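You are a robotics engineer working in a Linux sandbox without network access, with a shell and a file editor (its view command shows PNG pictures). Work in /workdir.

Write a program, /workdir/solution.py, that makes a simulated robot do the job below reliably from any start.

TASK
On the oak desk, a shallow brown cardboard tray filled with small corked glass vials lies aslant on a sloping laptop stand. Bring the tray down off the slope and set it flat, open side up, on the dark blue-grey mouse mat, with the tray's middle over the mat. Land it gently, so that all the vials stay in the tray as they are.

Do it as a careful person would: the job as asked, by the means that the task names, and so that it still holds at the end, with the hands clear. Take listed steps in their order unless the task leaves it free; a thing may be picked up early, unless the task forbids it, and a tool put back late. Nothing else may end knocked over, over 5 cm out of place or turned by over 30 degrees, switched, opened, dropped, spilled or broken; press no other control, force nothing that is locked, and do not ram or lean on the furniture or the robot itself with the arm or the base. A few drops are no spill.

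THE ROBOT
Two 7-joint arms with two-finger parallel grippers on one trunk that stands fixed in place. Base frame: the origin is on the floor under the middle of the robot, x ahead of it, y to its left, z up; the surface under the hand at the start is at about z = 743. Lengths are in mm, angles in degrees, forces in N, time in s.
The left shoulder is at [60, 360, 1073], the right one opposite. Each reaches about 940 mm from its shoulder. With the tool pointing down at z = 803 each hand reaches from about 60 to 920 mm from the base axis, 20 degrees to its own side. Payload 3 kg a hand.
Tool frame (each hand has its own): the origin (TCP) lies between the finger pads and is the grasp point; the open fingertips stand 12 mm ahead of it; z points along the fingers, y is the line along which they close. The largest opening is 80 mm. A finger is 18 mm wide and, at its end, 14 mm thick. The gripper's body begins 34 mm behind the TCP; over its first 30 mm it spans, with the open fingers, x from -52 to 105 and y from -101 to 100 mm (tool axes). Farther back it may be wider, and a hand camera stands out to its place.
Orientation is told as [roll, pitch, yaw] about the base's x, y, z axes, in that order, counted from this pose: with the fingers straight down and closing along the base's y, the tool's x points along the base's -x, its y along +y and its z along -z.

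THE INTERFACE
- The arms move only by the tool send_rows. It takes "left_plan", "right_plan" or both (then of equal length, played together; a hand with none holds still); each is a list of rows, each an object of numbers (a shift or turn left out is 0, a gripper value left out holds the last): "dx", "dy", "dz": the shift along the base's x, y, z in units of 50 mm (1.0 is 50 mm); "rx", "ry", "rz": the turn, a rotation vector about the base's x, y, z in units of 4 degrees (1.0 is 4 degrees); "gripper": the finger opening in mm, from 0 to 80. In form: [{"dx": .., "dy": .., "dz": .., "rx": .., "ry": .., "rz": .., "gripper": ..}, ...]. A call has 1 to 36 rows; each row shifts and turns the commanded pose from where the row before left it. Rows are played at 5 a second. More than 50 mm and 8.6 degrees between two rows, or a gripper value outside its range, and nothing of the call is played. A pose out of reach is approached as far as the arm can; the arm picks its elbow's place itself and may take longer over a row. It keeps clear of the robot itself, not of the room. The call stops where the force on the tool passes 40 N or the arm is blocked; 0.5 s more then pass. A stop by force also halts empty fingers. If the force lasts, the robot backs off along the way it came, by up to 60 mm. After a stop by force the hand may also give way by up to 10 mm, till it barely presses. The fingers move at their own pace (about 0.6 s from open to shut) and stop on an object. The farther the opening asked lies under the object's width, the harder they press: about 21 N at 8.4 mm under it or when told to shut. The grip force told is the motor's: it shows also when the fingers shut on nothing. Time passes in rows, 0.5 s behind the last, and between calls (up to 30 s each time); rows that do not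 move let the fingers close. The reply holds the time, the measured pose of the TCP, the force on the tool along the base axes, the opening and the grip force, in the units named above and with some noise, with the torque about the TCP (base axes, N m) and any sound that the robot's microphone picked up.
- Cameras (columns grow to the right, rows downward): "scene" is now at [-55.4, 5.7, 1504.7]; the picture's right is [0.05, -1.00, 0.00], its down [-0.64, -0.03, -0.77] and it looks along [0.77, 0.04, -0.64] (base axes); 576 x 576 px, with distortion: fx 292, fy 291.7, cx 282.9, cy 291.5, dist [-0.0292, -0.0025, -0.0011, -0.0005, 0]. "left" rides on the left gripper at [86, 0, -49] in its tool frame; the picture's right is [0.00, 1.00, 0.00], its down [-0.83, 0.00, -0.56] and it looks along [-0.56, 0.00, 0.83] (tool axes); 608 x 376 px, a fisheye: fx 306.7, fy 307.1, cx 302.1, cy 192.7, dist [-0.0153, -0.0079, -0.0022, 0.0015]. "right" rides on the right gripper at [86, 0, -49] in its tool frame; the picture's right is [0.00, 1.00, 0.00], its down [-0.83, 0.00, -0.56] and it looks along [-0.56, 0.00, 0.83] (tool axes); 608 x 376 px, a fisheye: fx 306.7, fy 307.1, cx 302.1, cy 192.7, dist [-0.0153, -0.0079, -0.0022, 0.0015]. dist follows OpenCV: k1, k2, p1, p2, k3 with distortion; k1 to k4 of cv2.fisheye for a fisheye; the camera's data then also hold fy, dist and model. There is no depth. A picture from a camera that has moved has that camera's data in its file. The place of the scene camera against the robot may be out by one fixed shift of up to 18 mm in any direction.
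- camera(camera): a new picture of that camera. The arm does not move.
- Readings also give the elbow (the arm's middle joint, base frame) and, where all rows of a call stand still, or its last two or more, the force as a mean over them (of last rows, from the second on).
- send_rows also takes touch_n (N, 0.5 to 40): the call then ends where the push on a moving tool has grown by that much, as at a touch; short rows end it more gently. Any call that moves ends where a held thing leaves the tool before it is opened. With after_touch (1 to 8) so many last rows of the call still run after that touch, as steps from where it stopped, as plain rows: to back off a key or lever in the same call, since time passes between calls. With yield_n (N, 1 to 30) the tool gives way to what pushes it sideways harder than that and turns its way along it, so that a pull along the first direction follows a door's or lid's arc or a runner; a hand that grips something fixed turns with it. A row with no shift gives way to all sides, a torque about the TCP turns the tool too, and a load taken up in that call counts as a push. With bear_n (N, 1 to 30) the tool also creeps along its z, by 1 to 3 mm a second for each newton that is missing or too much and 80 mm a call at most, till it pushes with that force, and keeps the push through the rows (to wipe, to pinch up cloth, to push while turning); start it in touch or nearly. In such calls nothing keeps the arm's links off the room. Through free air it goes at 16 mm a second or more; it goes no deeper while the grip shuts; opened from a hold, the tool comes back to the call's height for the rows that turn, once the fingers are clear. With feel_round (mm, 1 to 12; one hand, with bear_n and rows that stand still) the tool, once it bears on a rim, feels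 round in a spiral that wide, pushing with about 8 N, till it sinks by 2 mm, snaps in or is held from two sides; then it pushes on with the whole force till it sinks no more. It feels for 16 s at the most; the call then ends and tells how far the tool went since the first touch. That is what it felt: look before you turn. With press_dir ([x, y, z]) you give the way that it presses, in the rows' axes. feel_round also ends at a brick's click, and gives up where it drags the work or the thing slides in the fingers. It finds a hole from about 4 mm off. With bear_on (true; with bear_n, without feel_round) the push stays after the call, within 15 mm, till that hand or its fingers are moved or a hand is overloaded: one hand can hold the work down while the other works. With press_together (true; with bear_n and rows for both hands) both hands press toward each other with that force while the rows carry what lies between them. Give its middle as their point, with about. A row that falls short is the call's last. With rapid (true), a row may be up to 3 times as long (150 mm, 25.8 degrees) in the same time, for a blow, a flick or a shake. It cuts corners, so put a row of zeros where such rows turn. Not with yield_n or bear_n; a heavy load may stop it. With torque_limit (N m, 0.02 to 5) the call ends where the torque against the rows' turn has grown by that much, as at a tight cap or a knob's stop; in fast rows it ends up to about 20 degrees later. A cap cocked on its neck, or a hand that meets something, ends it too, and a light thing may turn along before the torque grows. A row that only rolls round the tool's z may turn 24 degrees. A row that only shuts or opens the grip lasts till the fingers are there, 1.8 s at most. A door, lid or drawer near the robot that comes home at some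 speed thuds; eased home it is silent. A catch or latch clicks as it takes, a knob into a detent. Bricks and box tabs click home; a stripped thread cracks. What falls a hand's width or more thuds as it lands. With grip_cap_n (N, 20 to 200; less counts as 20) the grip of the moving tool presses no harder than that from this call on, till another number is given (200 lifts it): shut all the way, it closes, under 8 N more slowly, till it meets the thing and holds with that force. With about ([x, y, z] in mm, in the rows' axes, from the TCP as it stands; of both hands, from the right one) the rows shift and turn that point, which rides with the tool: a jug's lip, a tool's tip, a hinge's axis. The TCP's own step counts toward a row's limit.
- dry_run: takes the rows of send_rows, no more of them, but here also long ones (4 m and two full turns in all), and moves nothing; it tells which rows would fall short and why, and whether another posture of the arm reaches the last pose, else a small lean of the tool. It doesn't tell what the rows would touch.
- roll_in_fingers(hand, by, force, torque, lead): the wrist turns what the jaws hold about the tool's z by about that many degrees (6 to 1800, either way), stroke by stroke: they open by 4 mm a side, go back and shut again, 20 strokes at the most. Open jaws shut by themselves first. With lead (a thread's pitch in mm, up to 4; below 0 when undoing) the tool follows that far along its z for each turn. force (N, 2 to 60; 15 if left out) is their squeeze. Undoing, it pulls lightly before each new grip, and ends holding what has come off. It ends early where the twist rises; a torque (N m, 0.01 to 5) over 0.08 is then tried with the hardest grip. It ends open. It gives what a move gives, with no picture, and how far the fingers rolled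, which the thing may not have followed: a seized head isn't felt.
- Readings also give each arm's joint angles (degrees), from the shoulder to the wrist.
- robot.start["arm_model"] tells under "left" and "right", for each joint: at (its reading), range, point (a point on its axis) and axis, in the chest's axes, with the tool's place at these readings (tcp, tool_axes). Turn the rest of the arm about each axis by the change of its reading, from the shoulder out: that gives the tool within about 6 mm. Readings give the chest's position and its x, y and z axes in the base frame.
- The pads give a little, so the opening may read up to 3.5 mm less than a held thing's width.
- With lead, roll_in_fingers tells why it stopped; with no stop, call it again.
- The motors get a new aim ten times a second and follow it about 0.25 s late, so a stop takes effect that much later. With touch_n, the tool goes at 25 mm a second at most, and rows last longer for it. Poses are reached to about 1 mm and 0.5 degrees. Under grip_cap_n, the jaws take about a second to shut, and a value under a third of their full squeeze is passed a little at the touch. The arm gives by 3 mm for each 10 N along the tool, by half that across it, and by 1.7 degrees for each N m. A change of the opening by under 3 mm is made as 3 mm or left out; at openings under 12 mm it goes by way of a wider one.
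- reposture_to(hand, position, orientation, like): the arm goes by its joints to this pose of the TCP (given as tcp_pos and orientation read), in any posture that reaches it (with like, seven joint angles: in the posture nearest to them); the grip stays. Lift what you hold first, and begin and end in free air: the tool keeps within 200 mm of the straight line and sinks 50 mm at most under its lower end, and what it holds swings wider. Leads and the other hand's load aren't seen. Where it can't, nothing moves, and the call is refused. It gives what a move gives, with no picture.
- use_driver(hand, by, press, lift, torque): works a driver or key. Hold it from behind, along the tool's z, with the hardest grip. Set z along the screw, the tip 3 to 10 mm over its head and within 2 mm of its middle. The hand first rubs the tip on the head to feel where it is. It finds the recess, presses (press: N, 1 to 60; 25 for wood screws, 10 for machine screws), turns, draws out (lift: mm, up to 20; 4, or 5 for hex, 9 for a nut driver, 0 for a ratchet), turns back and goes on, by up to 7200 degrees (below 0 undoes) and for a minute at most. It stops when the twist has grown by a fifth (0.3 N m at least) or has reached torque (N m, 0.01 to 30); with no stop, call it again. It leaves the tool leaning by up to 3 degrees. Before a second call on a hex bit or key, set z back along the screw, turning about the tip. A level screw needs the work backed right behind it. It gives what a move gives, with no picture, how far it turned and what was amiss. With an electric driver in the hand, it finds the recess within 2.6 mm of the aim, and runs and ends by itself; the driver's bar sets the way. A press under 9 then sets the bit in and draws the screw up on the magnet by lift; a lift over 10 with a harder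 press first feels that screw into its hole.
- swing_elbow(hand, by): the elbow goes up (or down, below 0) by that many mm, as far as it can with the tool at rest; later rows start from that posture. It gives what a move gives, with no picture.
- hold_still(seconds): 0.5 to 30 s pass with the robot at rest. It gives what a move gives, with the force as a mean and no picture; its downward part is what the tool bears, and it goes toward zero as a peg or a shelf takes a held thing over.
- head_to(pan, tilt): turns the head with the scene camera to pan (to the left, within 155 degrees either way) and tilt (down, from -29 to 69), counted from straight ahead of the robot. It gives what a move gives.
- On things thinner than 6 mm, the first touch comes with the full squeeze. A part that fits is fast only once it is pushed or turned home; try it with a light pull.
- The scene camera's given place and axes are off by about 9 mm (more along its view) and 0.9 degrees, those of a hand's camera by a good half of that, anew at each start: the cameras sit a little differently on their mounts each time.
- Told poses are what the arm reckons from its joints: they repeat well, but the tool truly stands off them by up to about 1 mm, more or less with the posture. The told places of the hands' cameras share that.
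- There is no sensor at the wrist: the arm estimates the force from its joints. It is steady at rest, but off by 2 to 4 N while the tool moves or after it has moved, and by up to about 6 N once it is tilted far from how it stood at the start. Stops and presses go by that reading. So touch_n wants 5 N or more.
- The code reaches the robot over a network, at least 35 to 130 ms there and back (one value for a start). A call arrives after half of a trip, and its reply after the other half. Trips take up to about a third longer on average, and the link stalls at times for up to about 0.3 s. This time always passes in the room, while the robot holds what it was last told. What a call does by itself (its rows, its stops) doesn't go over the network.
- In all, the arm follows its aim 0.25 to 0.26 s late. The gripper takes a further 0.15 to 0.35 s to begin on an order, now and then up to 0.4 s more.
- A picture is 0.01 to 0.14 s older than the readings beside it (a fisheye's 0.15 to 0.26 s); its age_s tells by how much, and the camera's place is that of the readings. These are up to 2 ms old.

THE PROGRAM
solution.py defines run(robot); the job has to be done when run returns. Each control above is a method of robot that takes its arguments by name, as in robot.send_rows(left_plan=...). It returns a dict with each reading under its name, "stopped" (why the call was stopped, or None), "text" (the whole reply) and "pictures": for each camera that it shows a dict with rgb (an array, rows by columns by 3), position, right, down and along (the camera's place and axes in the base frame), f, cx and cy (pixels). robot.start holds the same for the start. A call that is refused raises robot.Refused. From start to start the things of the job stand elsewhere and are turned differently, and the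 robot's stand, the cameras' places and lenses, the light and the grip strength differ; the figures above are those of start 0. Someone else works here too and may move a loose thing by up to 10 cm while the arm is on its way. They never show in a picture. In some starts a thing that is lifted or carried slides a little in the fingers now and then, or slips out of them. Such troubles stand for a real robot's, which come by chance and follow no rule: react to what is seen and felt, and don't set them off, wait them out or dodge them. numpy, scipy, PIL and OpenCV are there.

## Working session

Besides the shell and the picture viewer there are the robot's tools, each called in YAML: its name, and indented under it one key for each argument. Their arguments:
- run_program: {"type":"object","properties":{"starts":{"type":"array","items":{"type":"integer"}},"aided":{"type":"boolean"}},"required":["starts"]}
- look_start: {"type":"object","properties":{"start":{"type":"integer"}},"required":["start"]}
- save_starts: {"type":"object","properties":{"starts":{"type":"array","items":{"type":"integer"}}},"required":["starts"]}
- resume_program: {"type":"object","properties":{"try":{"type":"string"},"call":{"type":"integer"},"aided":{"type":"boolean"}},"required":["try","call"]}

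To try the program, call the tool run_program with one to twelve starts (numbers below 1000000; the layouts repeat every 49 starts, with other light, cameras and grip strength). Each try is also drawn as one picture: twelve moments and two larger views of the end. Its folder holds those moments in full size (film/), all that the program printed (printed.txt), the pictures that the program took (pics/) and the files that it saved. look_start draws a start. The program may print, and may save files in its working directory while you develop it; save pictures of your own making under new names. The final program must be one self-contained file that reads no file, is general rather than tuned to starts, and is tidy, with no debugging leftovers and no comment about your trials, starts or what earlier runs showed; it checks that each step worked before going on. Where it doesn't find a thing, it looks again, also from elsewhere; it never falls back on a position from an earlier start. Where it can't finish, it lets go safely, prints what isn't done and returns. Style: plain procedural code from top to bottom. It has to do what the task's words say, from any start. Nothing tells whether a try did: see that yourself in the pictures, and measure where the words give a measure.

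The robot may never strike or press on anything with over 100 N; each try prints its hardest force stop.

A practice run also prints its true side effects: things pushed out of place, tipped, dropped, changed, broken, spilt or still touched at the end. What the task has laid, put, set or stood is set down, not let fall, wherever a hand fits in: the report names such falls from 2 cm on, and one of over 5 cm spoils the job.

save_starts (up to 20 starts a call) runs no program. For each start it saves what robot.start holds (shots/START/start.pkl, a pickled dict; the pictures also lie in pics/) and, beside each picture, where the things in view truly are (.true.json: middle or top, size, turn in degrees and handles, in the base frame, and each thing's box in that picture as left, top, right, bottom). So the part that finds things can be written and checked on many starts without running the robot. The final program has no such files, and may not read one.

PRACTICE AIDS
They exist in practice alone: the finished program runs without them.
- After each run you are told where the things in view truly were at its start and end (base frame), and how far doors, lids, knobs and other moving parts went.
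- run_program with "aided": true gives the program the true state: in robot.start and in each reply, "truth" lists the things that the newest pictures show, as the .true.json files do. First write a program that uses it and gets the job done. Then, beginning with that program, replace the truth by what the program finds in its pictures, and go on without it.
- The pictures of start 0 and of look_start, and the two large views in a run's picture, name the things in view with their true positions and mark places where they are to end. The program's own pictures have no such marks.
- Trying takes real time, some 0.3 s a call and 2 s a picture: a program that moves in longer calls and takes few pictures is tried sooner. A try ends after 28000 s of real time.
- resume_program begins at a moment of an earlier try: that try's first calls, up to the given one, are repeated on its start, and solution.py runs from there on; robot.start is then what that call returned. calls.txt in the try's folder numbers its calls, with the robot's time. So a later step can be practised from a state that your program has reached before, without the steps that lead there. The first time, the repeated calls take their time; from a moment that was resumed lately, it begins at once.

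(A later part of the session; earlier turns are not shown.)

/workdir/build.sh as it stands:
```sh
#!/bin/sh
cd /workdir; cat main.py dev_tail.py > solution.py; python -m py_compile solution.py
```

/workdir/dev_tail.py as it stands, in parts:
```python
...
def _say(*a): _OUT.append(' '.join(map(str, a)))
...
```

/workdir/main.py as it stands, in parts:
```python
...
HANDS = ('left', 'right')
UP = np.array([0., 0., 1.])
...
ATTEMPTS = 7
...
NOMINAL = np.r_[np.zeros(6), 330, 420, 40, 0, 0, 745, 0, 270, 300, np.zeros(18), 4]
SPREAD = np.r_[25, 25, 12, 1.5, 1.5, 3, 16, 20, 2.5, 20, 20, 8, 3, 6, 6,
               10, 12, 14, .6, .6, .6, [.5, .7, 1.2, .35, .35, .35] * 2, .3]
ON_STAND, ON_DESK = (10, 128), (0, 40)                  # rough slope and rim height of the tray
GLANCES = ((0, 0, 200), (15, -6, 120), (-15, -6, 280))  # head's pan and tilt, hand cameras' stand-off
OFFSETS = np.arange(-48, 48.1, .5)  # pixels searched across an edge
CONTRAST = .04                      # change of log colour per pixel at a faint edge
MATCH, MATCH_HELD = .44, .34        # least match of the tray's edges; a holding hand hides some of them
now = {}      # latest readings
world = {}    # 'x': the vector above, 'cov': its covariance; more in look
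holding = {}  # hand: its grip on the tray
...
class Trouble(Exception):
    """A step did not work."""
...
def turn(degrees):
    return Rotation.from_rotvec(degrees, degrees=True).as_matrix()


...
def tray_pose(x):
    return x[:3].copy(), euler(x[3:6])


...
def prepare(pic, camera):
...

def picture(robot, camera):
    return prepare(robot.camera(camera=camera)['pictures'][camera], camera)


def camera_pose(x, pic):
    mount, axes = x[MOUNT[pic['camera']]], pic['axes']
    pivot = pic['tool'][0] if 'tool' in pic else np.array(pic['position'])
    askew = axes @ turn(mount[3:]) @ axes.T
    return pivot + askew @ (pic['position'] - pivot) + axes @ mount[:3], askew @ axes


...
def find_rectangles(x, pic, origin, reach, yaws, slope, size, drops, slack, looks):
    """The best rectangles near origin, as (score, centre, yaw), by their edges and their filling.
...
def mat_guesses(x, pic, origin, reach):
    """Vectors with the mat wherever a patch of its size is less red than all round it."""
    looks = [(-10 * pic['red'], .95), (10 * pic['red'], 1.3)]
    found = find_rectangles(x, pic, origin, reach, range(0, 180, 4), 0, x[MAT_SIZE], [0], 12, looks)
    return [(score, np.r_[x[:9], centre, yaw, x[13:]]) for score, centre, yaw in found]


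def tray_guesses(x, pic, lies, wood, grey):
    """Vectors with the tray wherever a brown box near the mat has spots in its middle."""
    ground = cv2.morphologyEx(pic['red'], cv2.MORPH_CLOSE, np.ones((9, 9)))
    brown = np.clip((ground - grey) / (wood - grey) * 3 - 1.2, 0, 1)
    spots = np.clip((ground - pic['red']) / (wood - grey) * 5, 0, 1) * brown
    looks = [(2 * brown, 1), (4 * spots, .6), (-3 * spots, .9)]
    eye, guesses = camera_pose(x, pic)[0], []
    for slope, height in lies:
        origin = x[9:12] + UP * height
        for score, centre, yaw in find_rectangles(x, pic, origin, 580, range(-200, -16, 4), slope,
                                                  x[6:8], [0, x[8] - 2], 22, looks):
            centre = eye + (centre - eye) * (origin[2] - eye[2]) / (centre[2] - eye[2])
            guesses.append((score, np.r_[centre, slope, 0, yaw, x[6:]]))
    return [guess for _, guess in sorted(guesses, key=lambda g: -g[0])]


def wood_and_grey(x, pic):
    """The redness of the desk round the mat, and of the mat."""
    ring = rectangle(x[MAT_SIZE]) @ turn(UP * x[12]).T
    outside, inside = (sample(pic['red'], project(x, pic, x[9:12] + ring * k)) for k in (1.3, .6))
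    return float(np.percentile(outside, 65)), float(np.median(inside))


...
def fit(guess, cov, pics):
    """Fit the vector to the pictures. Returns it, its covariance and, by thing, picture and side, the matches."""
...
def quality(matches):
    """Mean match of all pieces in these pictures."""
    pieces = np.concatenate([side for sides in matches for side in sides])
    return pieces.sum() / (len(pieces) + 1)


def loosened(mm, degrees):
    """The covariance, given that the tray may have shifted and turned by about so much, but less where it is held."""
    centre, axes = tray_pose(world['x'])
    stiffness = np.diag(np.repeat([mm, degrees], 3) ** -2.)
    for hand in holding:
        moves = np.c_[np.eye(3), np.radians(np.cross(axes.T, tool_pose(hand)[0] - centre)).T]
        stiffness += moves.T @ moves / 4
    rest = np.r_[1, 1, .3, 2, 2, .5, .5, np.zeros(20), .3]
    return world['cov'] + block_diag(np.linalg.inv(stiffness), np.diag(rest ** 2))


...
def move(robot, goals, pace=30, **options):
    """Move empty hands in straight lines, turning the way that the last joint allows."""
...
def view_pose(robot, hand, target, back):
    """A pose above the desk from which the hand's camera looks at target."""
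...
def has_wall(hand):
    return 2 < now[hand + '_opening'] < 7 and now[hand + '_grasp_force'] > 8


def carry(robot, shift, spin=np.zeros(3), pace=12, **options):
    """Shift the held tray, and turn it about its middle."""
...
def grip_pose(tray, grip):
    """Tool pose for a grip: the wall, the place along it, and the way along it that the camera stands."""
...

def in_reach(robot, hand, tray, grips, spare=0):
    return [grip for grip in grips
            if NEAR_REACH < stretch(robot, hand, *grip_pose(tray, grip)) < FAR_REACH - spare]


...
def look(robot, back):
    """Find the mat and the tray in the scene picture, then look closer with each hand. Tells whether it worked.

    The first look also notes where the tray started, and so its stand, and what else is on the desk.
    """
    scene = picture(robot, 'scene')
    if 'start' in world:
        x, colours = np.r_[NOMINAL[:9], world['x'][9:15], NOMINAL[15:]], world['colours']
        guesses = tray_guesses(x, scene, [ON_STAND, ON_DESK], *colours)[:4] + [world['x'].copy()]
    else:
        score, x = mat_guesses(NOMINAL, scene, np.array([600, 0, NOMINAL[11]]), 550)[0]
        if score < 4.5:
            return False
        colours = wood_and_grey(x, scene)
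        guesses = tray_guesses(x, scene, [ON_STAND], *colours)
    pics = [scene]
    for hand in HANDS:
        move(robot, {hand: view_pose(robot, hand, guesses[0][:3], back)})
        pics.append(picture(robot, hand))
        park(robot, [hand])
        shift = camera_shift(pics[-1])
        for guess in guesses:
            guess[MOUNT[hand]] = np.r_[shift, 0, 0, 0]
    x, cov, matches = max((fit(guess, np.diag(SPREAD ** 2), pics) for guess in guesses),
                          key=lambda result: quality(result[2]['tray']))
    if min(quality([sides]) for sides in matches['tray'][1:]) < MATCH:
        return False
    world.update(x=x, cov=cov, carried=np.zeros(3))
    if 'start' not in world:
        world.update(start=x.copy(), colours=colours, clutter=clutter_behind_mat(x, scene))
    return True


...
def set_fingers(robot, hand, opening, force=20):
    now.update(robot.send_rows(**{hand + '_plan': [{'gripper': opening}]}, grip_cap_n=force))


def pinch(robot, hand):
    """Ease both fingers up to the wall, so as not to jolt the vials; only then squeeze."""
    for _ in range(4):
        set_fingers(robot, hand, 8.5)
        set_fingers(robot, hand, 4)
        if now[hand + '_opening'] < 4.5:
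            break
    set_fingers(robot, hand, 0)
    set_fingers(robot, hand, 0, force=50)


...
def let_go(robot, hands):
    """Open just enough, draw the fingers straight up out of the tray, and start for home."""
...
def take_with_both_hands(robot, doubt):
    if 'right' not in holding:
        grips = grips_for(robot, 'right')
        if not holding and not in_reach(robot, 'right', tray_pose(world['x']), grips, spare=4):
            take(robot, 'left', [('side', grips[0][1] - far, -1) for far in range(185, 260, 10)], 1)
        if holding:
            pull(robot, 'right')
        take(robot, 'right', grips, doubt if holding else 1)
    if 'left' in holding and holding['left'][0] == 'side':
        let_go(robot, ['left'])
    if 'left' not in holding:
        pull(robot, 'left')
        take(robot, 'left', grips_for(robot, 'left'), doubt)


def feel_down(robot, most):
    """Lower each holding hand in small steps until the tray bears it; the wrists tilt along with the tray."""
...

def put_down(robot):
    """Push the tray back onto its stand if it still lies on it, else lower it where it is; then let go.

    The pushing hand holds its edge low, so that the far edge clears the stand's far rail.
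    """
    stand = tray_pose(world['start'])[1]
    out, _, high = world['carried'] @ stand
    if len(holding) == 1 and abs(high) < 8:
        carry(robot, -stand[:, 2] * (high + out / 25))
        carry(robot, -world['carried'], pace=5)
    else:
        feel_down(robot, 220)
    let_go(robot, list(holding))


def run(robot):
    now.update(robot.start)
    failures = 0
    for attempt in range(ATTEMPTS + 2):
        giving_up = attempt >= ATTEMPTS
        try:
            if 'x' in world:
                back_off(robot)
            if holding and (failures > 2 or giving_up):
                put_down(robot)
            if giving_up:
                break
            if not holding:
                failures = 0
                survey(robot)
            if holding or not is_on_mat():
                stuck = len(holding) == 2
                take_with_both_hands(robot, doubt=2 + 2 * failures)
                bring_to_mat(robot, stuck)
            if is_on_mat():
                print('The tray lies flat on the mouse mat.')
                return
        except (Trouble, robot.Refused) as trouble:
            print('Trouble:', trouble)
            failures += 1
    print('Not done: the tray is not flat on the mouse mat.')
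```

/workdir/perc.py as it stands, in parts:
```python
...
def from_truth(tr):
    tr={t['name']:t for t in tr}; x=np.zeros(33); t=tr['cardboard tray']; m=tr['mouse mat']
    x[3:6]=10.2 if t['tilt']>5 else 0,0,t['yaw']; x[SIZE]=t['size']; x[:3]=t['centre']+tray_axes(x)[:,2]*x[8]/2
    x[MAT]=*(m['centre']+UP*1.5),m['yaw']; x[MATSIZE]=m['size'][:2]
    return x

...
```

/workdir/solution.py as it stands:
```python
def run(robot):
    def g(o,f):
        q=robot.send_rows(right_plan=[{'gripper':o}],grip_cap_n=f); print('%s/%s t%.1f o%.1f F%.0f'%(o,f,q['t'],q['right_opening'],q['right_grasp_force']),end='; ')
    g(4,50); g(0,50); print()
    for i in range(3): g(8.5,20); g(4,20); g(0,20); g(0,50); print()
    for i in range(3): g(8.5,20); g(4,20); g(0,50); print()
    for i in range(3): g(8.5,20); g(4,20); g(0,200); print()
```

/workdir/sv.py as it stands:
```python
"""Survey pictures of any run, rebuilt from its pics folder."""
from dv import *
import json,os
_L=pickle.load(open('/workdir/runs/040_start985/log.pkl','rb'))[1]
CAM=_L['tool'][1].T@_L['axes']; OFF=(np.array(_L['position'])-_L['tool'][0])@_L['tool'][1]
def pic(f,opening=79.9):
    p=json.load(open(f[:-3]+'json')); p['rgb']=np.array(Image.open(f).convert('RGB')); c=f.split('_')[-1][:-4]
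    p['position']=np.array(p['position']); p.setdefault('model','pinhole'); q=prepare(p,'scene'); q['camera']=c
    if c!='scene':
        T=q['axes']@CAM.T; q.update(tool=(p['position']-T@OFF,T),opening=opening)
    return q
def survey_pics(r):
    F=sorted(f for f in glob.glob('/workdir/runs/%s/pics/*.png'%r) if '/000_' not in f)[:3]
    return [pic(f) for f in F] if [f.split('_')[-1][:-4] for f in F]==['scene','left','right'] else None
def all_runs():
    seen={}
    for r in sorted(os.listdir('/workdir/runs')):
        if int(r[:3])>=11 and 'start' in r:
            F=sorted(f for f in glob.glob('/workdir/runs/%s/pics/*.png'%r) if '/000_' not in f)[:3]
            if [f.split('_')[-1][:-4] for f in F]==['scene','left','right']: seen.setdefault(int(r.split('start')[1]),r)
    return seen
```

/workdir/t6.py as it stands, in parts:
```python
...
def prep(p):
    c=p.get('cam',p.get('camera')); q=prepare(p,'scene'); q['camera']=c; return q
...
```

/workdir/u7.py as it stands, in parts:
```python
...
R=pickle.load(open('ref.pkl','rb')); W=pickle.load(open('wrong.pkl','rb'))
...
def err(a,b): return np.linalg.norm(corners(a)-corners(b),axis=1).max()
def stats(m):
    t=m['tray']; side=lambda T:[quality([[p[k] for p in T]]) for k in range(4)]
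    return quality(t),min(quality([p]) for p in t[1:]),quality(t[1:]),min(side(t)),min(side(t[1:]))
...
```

```bash
cd /workdir && python - <<'E'
s=open('main.py').read()
def rep(a,b):
    global s
    assert s.count(a)==1,(s.count(a),a); s=s.replace(a,b)

rep('''def picture(robot, camera):
    return prepare(robot.camera(camera=camera)['pictures'][camera], camera)
''','''def picture(robot, camera):
    """A new picture; from a dim camera, the sum of several."""
    total = 0
    for _ in range(10):
        pic = robot.camera(camera=camera)['pictures'][camera]
        total = total + np.asarray(pic['rgb'], np.float32)
        if total.mean() > DIM:
            break
    return prepare(dict(pic, rgb=total), camera)
''')
rep('''CONTRAST = .04 ''','''DIM = 42                            # mean brightness below which a picture is too dark
CONTRAST = .04 ''')
rep('''GLANCES = (''','''YAWS = range(-200, -16, 4)                              # ways that the tray may face
GLANCES = (''')
rep('''find_rectangles(x, pic, origin, 580, range(-200, -16, 4), slope,
                                                  x[6:8], [0, x[8] - 2], 22, looks):''','''find_rectangles(x, pic, origin, 580, YAWS, slope, x[6:8], [0, x[8] - 2], 22, looks):''')

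rep('''def loosened(mm, degrees):''','''def best_fit(guesses, pics):
    """The best fit from these guesses and from places round it, as a row of vials can pass for a wall."""
    top = -np.inf
    for _ in range(4):
        before = top
        for guess in guesses:
            x, cov, matches = fit(guess, np.diag(SPREAD ** 2), pics)
            merit = quality(matches['tray']) - .002 * (((x - guess) / SPREAD)[3:9] ** 2).sum()
            if merit > top:
                top, best, source = merit, (x, cov, matches), guess
        if top < before + .015:
            break
        (centre, axes), yaw = tray_pose(best[0]), best[0][5]
        hops = [(90, 0, 0), (-90, 0, 0), (0, 90, 0), (0, -120, 0), (0, 0, 0)]
        hops += [(0, 0, spin) for spin in (90, -90) if YAWS[0] < yaw + spin < YAWS[-1]]
        guesses = [np.r_[centre + axes @ [a, b, 0], source[3:5], yaw + spin, source[6:]] for a, b, spin in hops]
    return best


def loosened(mm, degrees):''')

rep('''    The first look also notes where the tray started, and so its stand, and what else is on the desk.
''','''    A tray that turns up away from where the hands looked needs another look, aimed there.
    The first good look also notes where the tray started, and so its stand, and what else is on the desk.
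''')
rep('''    pics = [scene]
    for hand in HANDS:
        move(robot, {hand: view_pose(robot, hand, guesses[0][:3], back)})''','''    if 'glimpse' in world:
        guesses.insert(0, np.r_[world.pop('glimpse'), x[6:]])
    pics, aim = [scene], guesses[0][:3]
    for hand in HANDS:
        move(robot, {hand: view_pose(robot, hand, aim, back)})''')
rep('''    x, cov, matches = max((fit(guess, np.diag(SPREAD ** 2), pics) for guess in guesses),
                          key=lambda result: quality(result[2]['tray']))
''','''    x, cov, matches = best_fit(guesses, pics)
    if np.linalg.norm(x[:3] - aim) > 80:
        world['glimpse'] = np.r_[x[:3], ON_STAND[0] * (x[3] > 5), 0, x[5]]
        return False
''')

rep('''    """Ease both fingers up to the wall, so as not to jolt the vials; only then squeeze."""
    for _ in range(4):
        set_fingers(robot, hand, 8.5)
        set_fingers(robot, hand, 4)
        if now[hand + '_opening'] < 4.5:
            break
    set_fingers(robot, hand, 0)
    set_fingers(robot, hand, 0, force=50)
''','''    """Ease both fingers up to the wall, so as not to jolt the vials, then squeeze; start over if the jaws stall."""
    for attempt in range(7):
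        set_fingers(robot, hand, 8.5)
        set_fingers(robot, hand, 4)
        if now[hand + '_opening'] < 4.5 or attempt >= 3:
            set_fingers(robot, hand, 0)
            set_fingers(robot, hand, 0, force=50)
            if now[hand + '_grasp_force'] > FIRM:
                break
''')
rep('''now[hand + '_grasp_force'] > 8
''','''now[hand + '_grasp_force'] > FIRM
''')
rep('''GAP = {''','''FIRM = 8                            # least grip force of a pinch that holds
GAP = {''')
open('main.py','w').write(s)
E
cat > u8.py <<'E'
from u7 import *
from multiprocessing import Pool
CASES=((0,140,0),(0,-140,0),(-110,60,0),(-70,150,0),(0,0,90))
def one(s):
    v=R[s]; P=survey_pics(v['run']); x=v['x']; rng=np.random.default_rng(s); out=[]
    t=time.time(); out.append(err(best_fit(v['G'][:3],P)[0],x)); t=time.time()-t
    for dx,dy,dw in CASES:
        if x[5]+dw>-20: dw=-dw
        g=v['G'][0].copy(); g[:3]=x[:3]+turn(UP*x[5])@[dx,dy,0]+rng.normal(size=3)*[10,10,4]; g[5]=x[5]+dw+rng.normal()*2
        y,_,m=best_fit([g],P); e=err(y,x)
        accepted=np.linalg.norm(y[:3]-g[:3])<80 and stats(m)[1]>=MATCH
        out.append(-e if accepted and e>25 else e)
    return s,out,t
if __name__=='__main__':
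    with Pool(2) as Q: O=Q.map(one,list(R),1)
    E=np.array([o[1] for o in O]); print('right',(abs(E)<25).sum(0),'wrong and accepted',(E<0).sum(0),'of',len(E),'time',np.mean([o[2] for o in O]),'max err normal',E[:,0].max())
    for s,o,t in O:
        if min(o)<0 or o[0]>12 or s==985: print(s,np.round(o))
E
nohup python u8.py > u8.out 2>&1 &
cat > u9.py <<'E'
from u7 import *
L=log('040_start985'); xt=from_truth(L[0]['truth'])
for k in (1,3,6):
    sc=prep(dict(L[0],rgb=L[0]['rgb']*float(k)))
    score,x=mat_guesses(NOMINAL,sc,np.array([600,0,745.]),550)[0]
    print(k,score,[np.r_[(g[:3]-xt[:3])@tray_pose(xt)[1], g[5]-xt[5]].round() for g in tray_guesses(x,sc,[ON_STAND],*wood_and_grey(x,sc))])
E
python u9.py
```

```text
1 5.540082 [array([-215.,  218.,  -50.,   98.]), array([-70., 149., -38.,  -2.]), array([-198.,   99.,  -29.,  106.])]
3 6.965956 [array([-27.,   8., -12.,  -2.]), array([-217.,  218.,  -50.,   98.]), array([-38., 128., -34., -30.])]
6 7.7823844 [array([ -8.,  -5., -10.,  -2.]), array([-217.,  218.,  -50.,   98.]), array([-22.,  91., -27., -14.])]
```

```bash
cd /workdir && python - <<'E'
s=open('main.py').read()
def rep(a,b):
    global s
    assert s.count(a)==1,(s.count(a),a); s=s.replace(a,b)
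rep('''def in_reach(robot, hand, tray, grips, spare=0):''','''def grips_beside(grip):
    """The left hand's grips for sliding the tray along the stand, clear of this grip of the right hand."""
    return [('side', grip[1] - far, -1) for far in range(185, 260, 10)]


def in_reach(robot, hand, tray, grips, spare=0):''')
rep('''take(robot, 'left', [('side', grips[0][1] - far, -1) for far in range(185, 260, 10)], 1)''','''take(robot, 'left', grips_beside(grips[0]), 1)''')
a=s.index('def put_down(robot):'); b=s.index('def run(robot):')
s=s[:a]+'''def push_back(robot):
    """Slide the tray back onto its stand. The hand holds its edge low, so that the far edge clears the far rail."""
    stand = tray_pose(world['start'])[1]
    home = world['x'][:3] - world['carried'], stand
    if 'right' in holding and not in_reach(robot, 'right', home, [holding['right']]):
        take(robot, 'left', grips_beside(holding['right']), 2)
        let_go(robot, ['right'])
    out, _, high = world['carried'] @ stand
    carry(robot, -stand[:, 2] * (high + 3 + out / 35))
    carry(robot, -stand[:, 2] * 3 - world['carried'], pace=5)
    carry(robot, -world['carried'])


def put_down(robot, here):
    """Push the tray back if its far edge still lies on the stand, else lower it where it is; then let go."""
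    if not here and len(holding) == 1 and abs(world['carried'] @ tray_pose(world['start'])[1][:, 2]) < 12:
        push_back(robot)
    else:
        feel_down(robot, 220)
    let_go(robot, list(holding))


'''+s[b:]
rep('''                put_down(robot)
''','''                put_down(robot, here=attempt > ATTEMPTS)
''')
open('main.py','w').write(s)
E
cat > hack4.py <<'E'

_n = [0]
_take0 = take
def take(robot, hand, grips, doubt):
    second = holding and (hand == 'right' if robot.start['head pan, tilt'][0] * 10 % 2 < 0 or _WHICH == 'right' else grips[0][0] == 'low')
    if second and _n[0] < 3:
        _n[0] += 1
        if _n[0] == 1:
            tcp, axes = grip_pose(tray_pose(world['x']), in_reach(robot, hand, tray_pose(world['x']), grips)[0])
            move(robot, {hand: (tcp - 140 * axes[:, 2], axes)}); move(robot, {hand: (tcp - 45 * axes[:, 2], axes)})
        raise Trouble('forced')
    return _take0(robot, hand, grips, doubt)
_push0 = push_back
def push_back(robot):
    global play
    p0 = play
    def p(robot, paths, *a, **k):
        p0(robot, paths, *a, **k); D = turn(UP * world['start'][5]); t = _TR['cardboard tray']
        _say('  pb', list(paths), [np.round(np.array(now[h + '_ft_force']) @ D) for h in holding], (t['centre'] - world['start'][:3]) @ D, t['tilt'])
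    play = p
    try: _push0(robot)
    finally: play = p0
E
sed -i "s/hand == 'right' if robot.start\['head pan, tilt'\]\[0\] \* 10 % 2 < 0 or _WHICH/hand == 'right' if _WHICH/" hack4.py
./build.sh; cat hack4.py >> solution.py; echo "_WHICH = 'low'" >> solution.py; python -m py_compile solution.py
for i in $(seq 56); do pgrep -f u8.py >/dev/null || break; sleep 10; done; cat u8.out
```

```text
(no output)
```

run_program:
  starts: [985,1001,1000]
  aided: true

```text
start 985: the program ran to its end; ended at 168 s after 100 calls; force stops 0; side effects: vial tipped; vial tipped; vial tipped; vial tipped; vial was pushed out of place; vial was pushed out of place; picture: runs/049_start985/film.png
truly, at the start (base frame, mm): cardboard tray middle [874.0, 408.0, 864.0], turned -134.0 degrees; mouse mat middle [645.0, 55.0, 755.0], turned -37.0 degrees; corked vial middle [752.0, 402.0, 857.0], turned -135.0 degrees; corked vial middle [783.0, 348.0, 868.0], turned -134.0 degrees; corked vial middle [782.0, 432.0, 857.0], turned -133.0 degrees; corked vial middle [813.0, 378.0, 868.0], turned -134.0 degrees; corked vial middle [813.0, 461.0, 857.0], turned -135.0 degrees
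truly, at the end (base frame, mm): cardboard tray middle [742.0, 268.0, 847.0], turned -133.0 degrees; mouse mat middle [645.0, 55.0, 756.0], turned -37.0 degrees; corked vial middle [586.0, 241.0, 788.0], turned -108.0 degrees; corked vial middle [603.0, 226.0, 788.0], turned -125.0 degrees; corked vial middle [628.0, 229.0, 798.0], turned -123.0 degrees; corked vial middle [568.0, 258.0, 788.0], turned -64.0 degrees; corked vial middle [619.0, 210.0, 788.0], turned -159.0 degrees; corked vial middle [642.0, 212.0, 797.0], turned -76.0 degrees; corked vial middle [638.0, 192.0, 788.0], turned -123.0 degrees; corked vial middle [606.0, 258.0, 788.0], turned 19.0 degrees; corked vial middle [659.0, 196.0, 797.0], turned -132.0 degrees; corked vial middle [657.0, 246.0, 801.0], turned -6.0 degrees; corked vial middle [564.0, 285.0, 782.0], turned -8.0 degrees; corked vial middle [655.0, 176.0, 788.0], turned 179.0 degrees; corked vial middle [676.0, 180.0, 797.0], turned -151.0 degrees; corked vial middle [681.0, 214.0, 798.0], turned -4.0 degrees
Trouble: forced
Trouble: forced
Trouble: forced
Trouble: the left hand fell short
Trouble: the left hand fell short
Trouble: the left hand fell short
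Trouble: the left hand fell short
Trouble: the left hand fell short
Not done: the tray is not flat on the mouse mat.

start 1001: the program ran to its end; ended at 179 s after 102 calls; force stops 0; side effects: vial tipped; vial tipped; vial tipped; vial tipped; vial tipped; vial tipped; picture: runs/049_start1001/film.png
truly, at the start (base frame, mm): cardboard tray middle [881.0, 340.0, 866.0], turned -138.0 degrees; mouse mat middle [597.0, 45.0, 756.0], turned 57.0 degrees; desk lamp shade middle [847.0, -248.0, 1069.0], turned to -0.0 degrees (shut -10.0, open 45.0); corked vial middle [765.0, 333.0, 860.0], turned -138.0 degrees; corked vial middle [797.0, 362.0, 860.0], turned -138.0 degrees; desk lamp upper arm middle [788.0, -328.0, 1125.0], turned to -0.0 degrees (shut -30.0, open 40.0); corked vial middle [788.0, 282.0, 869.0], turned -138.0 degrees; corked vial middle [829.0, 390.0, 860.0], turned -138.0 degrees; corked vial middle [819.0, 311.0, 869.0], turned -138.0 degrees; desk lamp lower arm middle [790.0, -327.0, 940.0], turned to -0.0 degrees (shut -30.0, open 20.0); corked vial middle [851.0, 340.0, 869.0], turned -138.0 degrees; corked vial middle [861.0, 419.0, 860.0], turned -138.0 degrees; corked vial middle [832.0, 258.0, 878.0], turned -138.0 degrees; corked vial middle [883.0, 369.0, 869.0], turned -138.0 degrees; corked vial middle [864.0, 287.0, 878.0], turned -138.0 degrees; wide monitor power button middle [922.0, -152.0, 871.0], slid to -0.0 (shut 0.0, open 3.0)
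truly, at the end (base frame, mm): cardboard tray middle [766.0, 200.0, 851.0], turned -144.0 degrees; mouse mat middle [596.0, 44.0, 756.0], turned 57.0 degrees; corked vial middle [618.0, 217.0, 799.0], turned -113.0 degrees; corked vial middle [601.0, 238.0, 799.0], turned -119.0 degrees; corked vial middle [650.0, 234.0, 818.0], turned -66.0 degrees; corked vial middle [607.0, 259.0, 808.0], turned -123.0 degrees; corked vial middle [595.0, 216.0, 789.0], turned -169.0 degrees; corked vial middle [611.0, 195.0, 789.0], turned -74.0 degrees; corked vial middle [579.0, 239.0, 789.0], turned -169.0 degrees; corked vial middle [683.0, 200.0, 825.0], turned 72.0 degrees; corked vial middle [626.0, 174.0, 789.0], turned -119.0 degrees; corked vial middle [647.0, 163.0, 795.0], turned -121.0 degrees; corked vial middle [637.0, 252.0, 805.0], turned -41.0 degrees; corked vial middle [670.0, 160.0, 804.0], turned -104.0 degrees; corked vial middle [656.0, 214.0, 802.0], turned -97.0 degrees; corked vial middle [649.0, 193.0, 792.0], turned -17.0 degrees
truly, parts that move: desk lamp shade turns from -10 (shut) to 45 (open) degrees: -0 at the start, -0 to -0 on the way, -0 at the end; desk lamp upper arm turns from -30 (shut) to 40 (open) degrees: -0 at the start, -0 to -0 on the way, -0 at the end; desk lamp lower arm turns from -30 (shut) to 20 (open) degrees: -0 at the start, -0 to -0 on the way, -0 at the end; wide monitor power button slides from 0 (shut) to 3 (open) mm: -0 at the start, -0 to -0 on the way, -0 at the end
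Trouble: forced
Trouble: forced
Trouble: forced
Trouble: the left hand fell short
Trouble: the left hand fell short
Trouble: the left hand fell short
Trouble: the left hand fell short
Trouble: the left hand fell short
Not done: the tray is not flat on the mouse mat.

start 1000: the program ran to its end; ended at 208 s after 86 calls; force stops 0; side effects: none; picture: runs/049_start1000/film.png
truly, at the start (base frame, mm): cardboard tray middle [968.0, -298.0, 866.0], turned -176.0 degrees; mouse mat middle [555.0, -346.0, 756.0], turned 6.0 degrees; desk lamp shade middle [580.0, -740.0, 1069.0], turned to -0.0 degrees (shut -10.0, open 45.0); desk lamp lower arm middle [486.0, -767.0, 939.0], turned to -0.0 degrees (shut -30.0, open 20.0); desk lamp upper arm middle [483.0, -767.0, 1124.0], turned to -0.0 degrees (shut -30.0, open 40.0); desk lamp switch middle [512.0, -709.0, 792.0], turned to -0.0 degrees (shut 0.0, open 50.0); desk lamp middle [516.0, -765.0, 779.0], turned -176.0 degrees; inkjet printer power button middle [288.0, -797.0, 819.0], slid to -0.0 (shut 0.0, open 3.0); inkjet printer print button middle [291.0, -846.0, 819.0], slid to -0.0 (shut 0.0, open 3.0)
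truly, at the end (base frame, mm): cardboard tray middle [555.0, -347.0, 778.0], turned -175.0 degrees; desk lamp upper arm middle [483.0, -767.0, 1124.0], turned to -0.0 degrees (shut -30.0, open 40.0)
truly, parts that move: desk lamp shade turns from -10 (shut) to 45 (open) degrees: -0 at the start, -0 to -0 on the way, -0 at the end; desk lamp lower arm turns from -30 (shut) to 20 (open) degrees: -0 at the start, -0 to -0 on the way, -0 at the end; desk lamp upper arm turns from -30 (shut) to 40 (open) degrees: -0 at the start, -0 to -0 on the way, -0 at the end; desk lamp switch turns from 0 (shut) to 50 (open) degrees: -0 at the start, -0 to -0 on the way, -0 at the end; inkjet printer power button slides from 0 (shut) to 3 (open) mm: -0 at the start, -0 to -0 on the way, -0 at the end; inkjet printer print button slides from 0 (shut) to 3 (open) mm: -0 at the start, -0 to -0 on the way, -0 at the end
Trouble: forced
Trouble: forced
Trouble: forced
The tray lies flat on the mouse mat.
```

```bash
cd /workdir; grep -v '^!' runs/049_start985/dev.txt | cut -c1-170 | head -14; for s in 985 1001; do grep '^!! .*fell short' runs/049_start$s/dev.txt | head -2 | sed 's/left_mean.*left_joint/ J/; s/right_ft.*right_joint/ J/' | cut -c1-520; done; grep pb runs/049_start1000/dev.txt; cat u8.out; python - <<'E'
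from PIL import Image
import glob
F=sorted(glob.glob('runs/049_start985/film/*.png'))[4:10]; print(F)
o=Image.new('RGB',(1500,900))
for i,f in enumerate(F):
    im=Image.open(f); w,h=im.size; o.paste(im.crop((int(w*.18),int(h*.1),int(w*.75),int(h*.85))).resize((500,450),Image.LANCZOS),(500*(i%3),450*(i//3)))
o.save('/tmp/a.png')
E
```

```text
look t28 True e[ 0 -1 -3] y-0 s[2 1 1] m[ 0 -2 -5] 73/72/64 52/13/36 50/19/34 72/72/63 73/74/64 61/54/50 53/49/46 74/71/65 57/31/34
track t36 e[ 1  0 -1] y-0 s[ 1 -1  0] m[-3  1 -2] g[ 1.1 -1.9] w3.97 q0.78 sides [[0.8, 0.9, 0.6, '-']] tilt [10.   0.1]
track t39 e[ 1  0 -1] y-0 s[1 0 0] m[-3  1 -2] g[ 1.2 -1.3] w3.93 q0.80 sides [[0.8, 0.9, 0.6, '-'], [0.9, '-', '-', '-']] tilt [10.   0.1]
take t48 left ['side', -37, -1] o3.5/31 F[0.9 0.5 1.5]
pull_for t48 205.0
track t62 e[ 0 -1 -1] y-0 s[1 0 0] m[-1  0  0] g[ 0.9 -0.2] w3.97 q0.58 sides [[0.7, 0.7, 0.4, 0.1]] tilt [ 9.8 -0.9]
track t64 e[ 1 -1 -2] y-0 s[1 0 0] m[-1  0  1] g[ 0.7 -0.3] w4.21 q0.67 sides [[0.7, 0.7, 0.4, 0.1], [0.8, 0.8, '-', '-']] tilt [ 9.9 -1.2]
take t76 right ['side', 147, 1] o3.5/32 F[ 0.8 -0.8 -2.5]
pull_for t81 0.0
pull_for t92 0.0
pull_for t92 0.0
feel_down t160 [(38.6, 4, 61)]
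!! t96 the left hand fell short ['take', 'take', 'move', 'p', 'play'] "t: 96.0\nleft_tcp_pos: [528.6, 174.4, 1007.4]\nleft_orientation: [-3.3, -9.8, -36.3]\nleft_ft_force: [-0.9, 0.8, -0.5]\nleft_wrist_torque: [-0.01, -0.11, 0.07]\nleft_opening: 79.7\nleft_grasp_force: 0.0\nleft_joint angles: [14.3, -6.4, 6.1, 138.6, 10.3, 39.7, -23.6]\nleft_elbow: [103.1, 340.0, 1396.0]\nleft hand out of reach, approached as far as the arm can: row 17 (row 17: the arm would meet the other arm; short by 11.0 mm and 3.0 degrees)\nri
!! t97 the left hand fell short ['take', 'take', 'move', 'p', 'play'] "t: 96.7\nleft_tcp_pos: [528.6, 174.6, 1007.5]\nleft_orientation: [-3.4, -9.8, -36.2]\nleft_ft_force: [-1.0, 0.8, -0.5]\nleft_wrist_torque: [-0.02, -0.12, 0.07]\nleft_opening: 79.7\nleft_grasp_force: 0.1\nleft_joint angles: [14.3, -6.4, 6.1, 138.6, 10.4, 39.7, -23.6]\nleft_elbow: [103.1, 340.0, 1396.0]\nleft hand out of reach, approached as far as the arm can: row 1 (row 1: the arm would meet the other arm; short by 15.0 mm and 4.0 degrees)\nrigh
!! t109 the left hand fell short ['take', 'take', 'move', 'p', 'play'] "t: 108.6\nleft_tcp_pos: [540.8, 163.6, 1006.2]\nleft_orientation: [-2.9, -10.5, -40.0]\nleft_ft_force: [1.0, 0.3, -1.0]\nleft_wrist_torque: [-0.13, 0.29, -0.14]\nleft_opening: 79.5\nleft_grasp_force: 0.2\nleft_joint angles: [16.5, -3.9, 4.5, 136.1, 10.1, 39.3, -26.6]\nleft_elbow: [115.9, 337.0, 1393.9]\nleft hand out of reach, approached as far as the arm can: row 17 (row 17: the arm would meet the other arm; short by 6.0 mm and 2.0 degrees)\nr
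!! t109 the left hand fell short ['take', 'take', 'move', 'p', 'play'] "t: 109.4\nleft_tcp_pos: [540.8, 163.8, 1006.2]\nleft_orientation: [-2.9, -10.5, -40.0]\nleft_ft_force: [0.9, 0.2, -1.0]\nleft_wrist_torque: [-0.11, 0.29, -0.13]\nleft_opening: 79.5\nleft_grasp_force: 0.1\nleft_joint angles: [16.5, -3.9, 4.5, 136.1, 10.2, 39.3, -26.6]\nleft_elbow: [115.9, 337.0, 1393.9]\nleft hand out of reach, approached as far as the arm can: row 1 (row 1: the arm would meet the other arm; short by 12.0 mm and 3.0 degrees)\nri
  pb ['right'] [array([-2., -2., -0.])] [249.3 -34.9 -29.2] 10
  pb ['right'] [array([ 5., -1.,  9.])] [  2.2  -0.1 -19.2] 10
  pb ['right'] [array([ 4., -5., 10.])] [  1.3   1.  -19.2] 10
['runs/049_start985/film/04_48s.png', 'runs/049_start985/film/05_68s.png', 'runs/049_start985/film/06_79s.png', 'runs/049_start985/film/07_98s.png', 'runs/049_start985/film/08_111s.png', 'runs/049_start985/film/09_131s.png']
```

View /tmp/a.png

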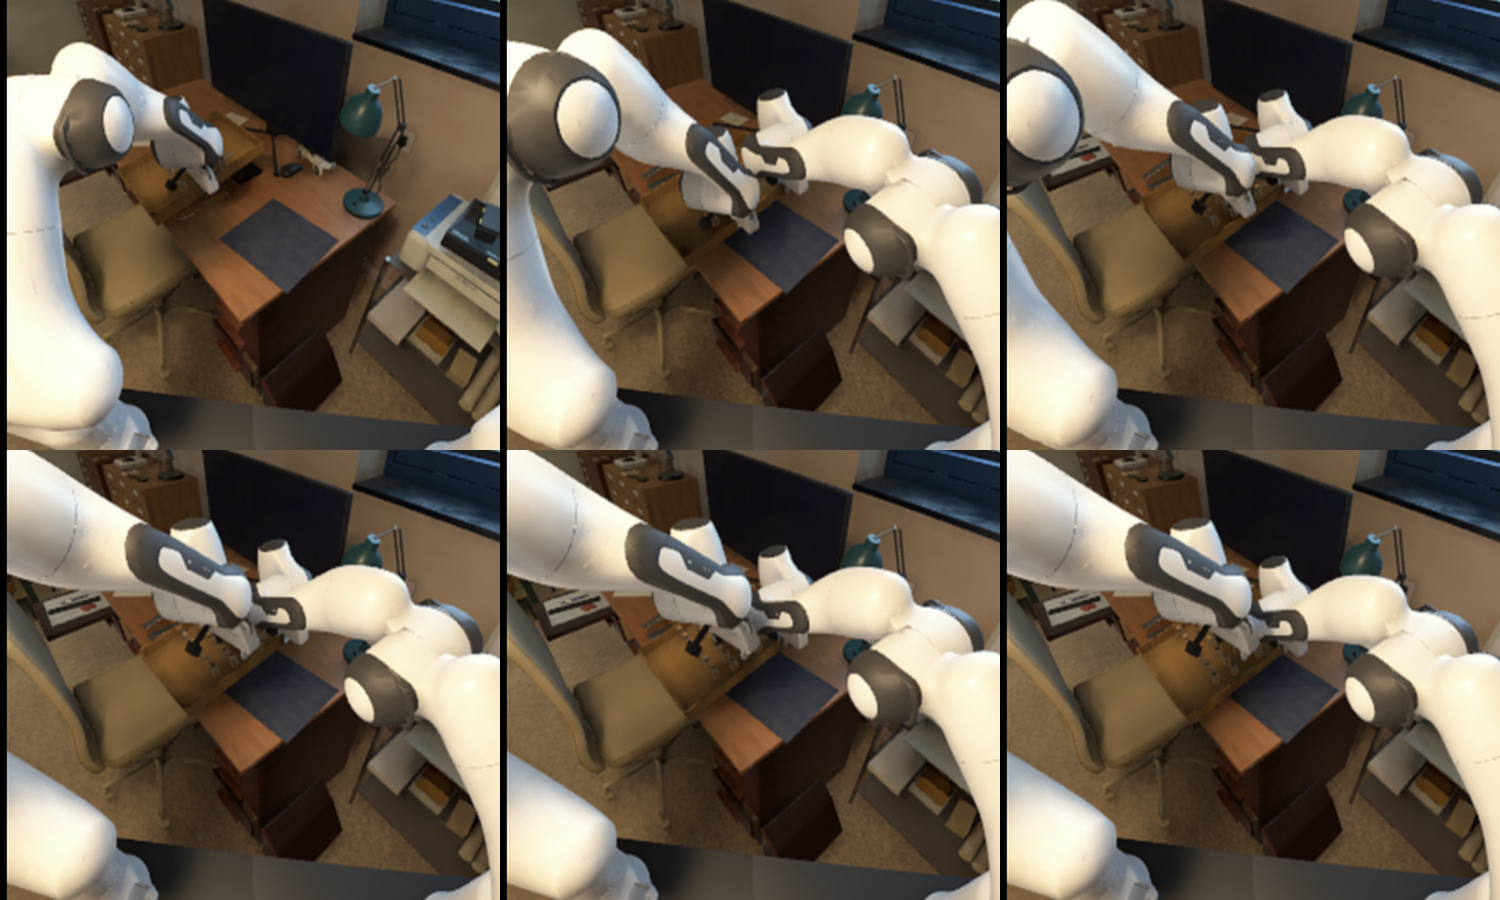

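```bash
cd /workdir && python - <<'E'
from PIL import Image
import glob
F=[sorted(glob.glob('runs/%s_start1000/film/*.png'%r))[-1] for r in ('039','049')]
o=Image.new('RGB',(1400,560))
for i,f in enumerate(F):
    im=Image.open(f); w,h=im.size; o.paste(im.crop((int(w*.25),int(h*.2),int(w*.65),int(h*.62))).resize((700,560),Image.LANCZOS),(700*i,0))
o.save('/tmp/a.png')
E
cat u8.out; pgrep -f u8.py
```

```text
7198
7205
7206
```

View /tmp/a.png

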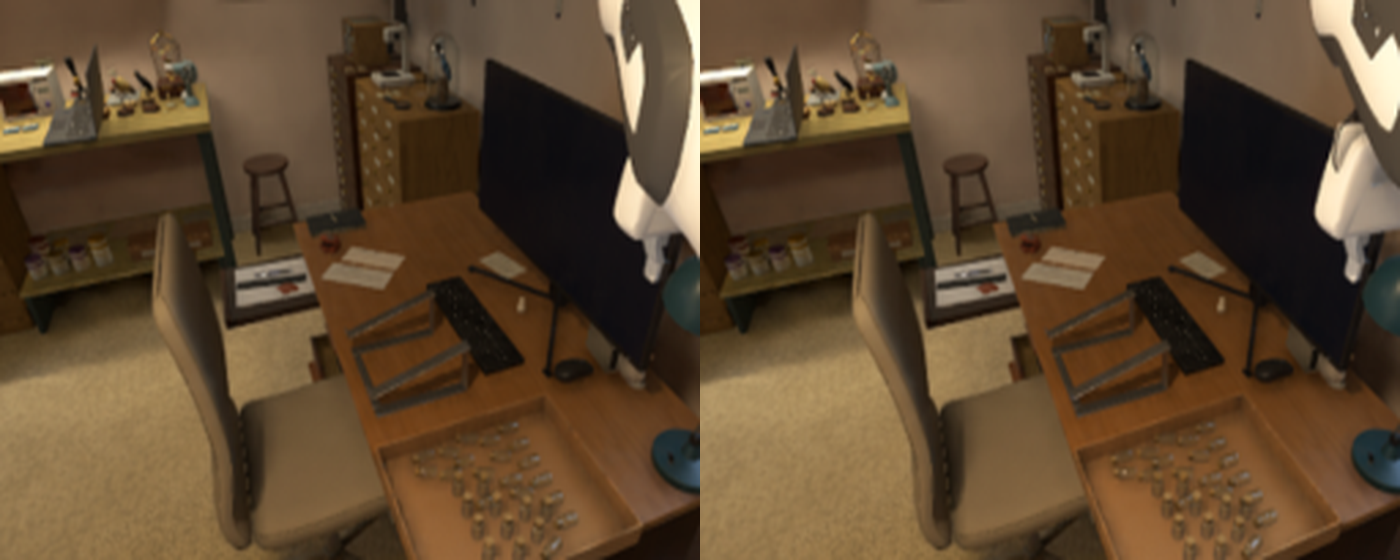

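```bash
cd /workdir && python - <<'E'
s=open('main.py').read()
def rep(a,b):
    global s
    assert s.count(a)==1,(s.count(a),a); s=s.replace(a,b)
rep('''def grips_beside(grip):
    """The left hand's grips for sliding the tray along the stand, clear of this grip of the right hand."""
    return [('side', grip[1] - far, -1) for far in range(185, 260, 10)]''','''def grips_beside(grip, room):
    """The left hand's grips for sliding the tray along the stand, at least room away from the right hand's grip."""
    return [('side', grip[1] - far, -1) for far in range(room, 260, 10)]''')
rep("grips_beside(grips[0])","grips_beside(grips[0], room=185)")
rep("grips_beside(holding['right'])","grips_beside(holding['right'], room=225)")
open('main.py','w').write(s)
E
./build.sh; cat hack4.py >> solution.py; echo "_WHICH = 'low'" >> solution.py; python -m py_compile solution.py
```

```text
(no output)
```

run_program:
  starts: [985,1001]
  aided: true

```text
start 985: the program ran to its end; ended at 304 s after 160 calls; force stops 0; side effects: none; picture: runs/050_start985/film.png
truly, at the start (base frame, mm): cardboard tray middle [874.0, 408.0, 864.0], turned -134.0 degrees; mouse mat middle [645.0, 55.0, 755.0], turned -37.0 degrees; corked vial middle [752.0, 402.0, 857.0], turned -135.0 degrees; corked vial middle [783.0, 348.0, 868.0], turned -134.0 degrees; corked vial middle [782.0, 432.0, 857.0], turned -133.0 degrees; corked vial middle [813.0, 378.0, 868.0], turned -134.0 degrees; corked vial middle [813.0, 461.0, 857.0], turned -135.0 degrees
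truly, at the end (base frame, mm): cardboard tray middle [646.0, 55.0, 777.0], turned -133.0 degrees; mouse mat middle [645.0, 55.0, 755.0], turned -37.0 degrees
truly, parts that move: desk lamp shade turns from -10 (shut) to 45 (open) degrees: -0 at the start, -0 to -0 on the way, -0 at the end; desk lamp upper arm turns from -30 (shut) to 40 (open) degrees: -0 at the start, -0 to -0 on the way, -0 at the end; desk lamp lower arm turns from -30 (shut) to 20 (open) degrees: -0 at the start, -0 to -0 on the way, -0 at the end; desk lamp switch turns from 0 (shut) to 50 (open) degrees: -0 at the start, -0 to -0 on the way, -0 at the end; inkjet printer power button slides from 0 (shut) to 3 (open) mm: -0 at the start, -0 to -0 on the way, -0 at the end
Trouble: forced
Trouble: forced
Trouble: forced
Trouble: the left hand fell short
The tray lies flat on the mouse mat.

start 1001: the program ran to its end; ended at 321 s after 151 calls; force stops 0; side effects: none; picture: runs/050_start1001/film.png
truly, at the start (base frame, mm): cardboard tray middle [881.0, 340.0, 866.0], turned -138.0 degrees; mouse mat middle [597.0, 45.0, 756.0], turned 57.0 degrees; desk lamp shade middle [847.0, -248.0, 1069.0], turned to -0.0 degrees (shut -10.0, open 45.0); corked vial middle [765.0, 333.0, 860.0], turned -138.0 degrees; corked vial middle [797.0, 362.0, 860.0], turned -138.0 degrees; desk lamp upper arm middle [788.0, -328.0, 1125.0], turned to -0.0 degrees (shut -30.0, open 40.0); corked vial middle [788.0, 282.0, 869.0], turned -138.0 degrees; corked vial middle [829.0, 390.0, 860.0], turned -138.0 degrees; corked vial middle [819.0, 311.0, 869.0], turned -138.0 degrees; desk lamp lower arm middle [790.0, -327.0, 940.0], turned to -0.0 degrees (shut -30.0,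 open 20.0); corked vial middle [851.0, 340.0, 869.0], turned -138.0 degrees; corked vial middle [861.0, 419.0, 860.0], turned -138.0 degrees; corked vial middle [832.0, 258.0, 878.0], turned -138.0 degrees; corked vial middle [883.0, 369.0, 869.0], turned -138.0 degrees; corked vial middle [864.0, 287.0, 878.0], turned -138.0 degrees; wide monitor power button middle [922.0, -152.0, 871.0], slid to -0.0 (shut 0.0, open 3.0)
truly, at the end (base frame, mm): cardboard tray middle [597.0, 44.0, 778.0], turned -135.0 degrees
truly, parts that move: desk lamp shade turns from -10 (shut) to 45 (open) degrees: -0 at the start, -0 to -0 on the way, -0 at the end; desk lamp upper arm turns from -30 (shut) to 40 (open) degrees: -0 at the start, -0 to -0 on the way, -0 at the end; desk lamp lower arm turns from -30 (shut) to 20 (open) degrees: -0 at the start, -0 to -0 on the way, -0 at the end; wide monitor power button slides from 0 (shut) to 3 (open) mm: -0 at the start, -0 to -0 on the way, -0 at the end
Trouble: forced
Trouble: forced
Trouble: forced
The tray lies flat on the mouse mat.
```

```bash
cd /workdir && for s in 985 1001; do grep -E '^(take|look|  pb|!! .*(short|stopped))' runs/050_start$s/dev.txt | cut -c1-100; echo; done; for i in $(seq 55); do [ -s u8.out ] && break; sleep 10; done; cat u8.out
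```

```text
look t28 True e[ 0 -2 -3] y-0 s[2 1 0] m[ 0 -2 -4] 75/71/67 52/18/36 56/22/37 77/70/64 74/70/66 68/5
take t48 left ['side', -37, -1] o3.5/31 F[ 0.2 -0.1  2. ]
take t77 right ['side', 147, 1] o3.5/32 F[1.2 0.7 0. ]
  pb ['left'] [array([-0., -0., -1.])] [206.8   1.  -16.6] 10
  pb ['left'] [array([-0., -1., -2.])] [206.8   1.  -16.6] 10
  pb ['left'] [array([-1.,  2., -2.])] [206.8   1.  -16.6] 10
take t113 left ['side', -77, -1] o3.5/31 F[0.  2.4 0.5]
  pb ['right'] [array([-2., -2., -0.])] [206.1   0.3 -16.6] 10
  pb ['right'] [array([-2., -2., -0.])] [206.1   0.3 -16.6] 10
  pb ['left'] [array([-0., -2.,  0.])] [205.4   1.1 -20.6] 10
  pb ['left'] [array([ 8., -4., 16.])] [  3.2   3.9 -16.6] 10
  pb ['left'] [array([10., -3., 21.])] [  1.8   3.9 -16.6] 10
!! t133 the left hand fell short ['run', 'run', 'put_down', 'let_go', 'move', 'play'] "t: 133.4\nlef
look t168 True e[ 1  0 -2] y0 s[1 1 0] m[ 0 -2 -2] 72/73/67 67/55/50 47/28/22 59/26/29 74/73/68 75/7
take t198 left ['side', -38, -1] o3.5/31 F[-0.9  1.1  0.7]
take t225 right ['side', 146, 1] o3.5/31 F[ 1.  -1.2 -2. ]
take t250 left ['low', -105, 1] o4.3/30 F[0.5 1.8 0.5]

look t28 True e[-3 -1 -5] y0 s[5 4 0] m[ 3 -5 -6] 78/65/74 76/65/74 49/23/44 78/65/72 76/67/73 60/46
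take t58 left ['side', -58, -1] o3.6/35 F[ 0.6  0.1 -0.4]
take t94 right ['side', 126, 1] o3.6/35 F[-2.6 -2.2 -1.1]
  pb ['left'] [array([ 1., -2., -2.])] [160.2  -0.5 -16.8] 10
  pb ['left'] [array([ 1.,  0., -1.])] [160.2  -0.5 -16.8] 10
  pb ['left'] [array([2., 1., 0.])] [160.2  -0.5 -16.8] 10
take t127 left ['side', -98, -1] o3.6/35 F[-0.3 -1.1 -0.3]
  pb ['right'] [array([ 0., -1.,  0.])] [161.   -1.1 -16.8] 10
  pb ['right'] [array([-0., -1.,  0.])] [161.   -1.1 -16.8] 10
  pb ['left'] [array([0., 0., 2.])] [161.   -1.1 -17.8] 10
  pb ['left'] [array([ 7., -5., 12.])] [  2.3   1.7 -16.8] 10
  pb ['left'] [array([ 6., -2., 14.])] [  1.6   2.4 -16.8] 10
look t180 True e[-2 -1 -3] y0 s[2 3 0] m[ 1 -3 -3] 75/62/73 75/62/75 47/20/47 48/39/41 75/62/76 75/6
take t211 left ['side', -59, -1] o3.6/35 F[ 1.7 -1.   0.5]
take t247 right ['side', 125, 1] o3.6/35 F[-3.7 -0.3  0.4]
take t272 left ['low', -109, 1] o3.6/35 F[ 0.2  0.6 -0.7]
```

```bash
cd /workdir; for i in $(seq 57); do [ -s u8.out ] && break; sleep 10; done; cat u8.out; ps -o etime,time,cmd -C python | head
```

```text
right [79 79 77 79 78 78] wrong and accepted [0 0 0 0 0 0] of 79 time 9.566273302971561 max err normal 9.118402374133986
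985 [2. 2. 3. 1. 2. 3.]
    ELAPSED     TIME CMD
```

```bash
cd /workdir; ./build.sh
```

```text
(no output)
```

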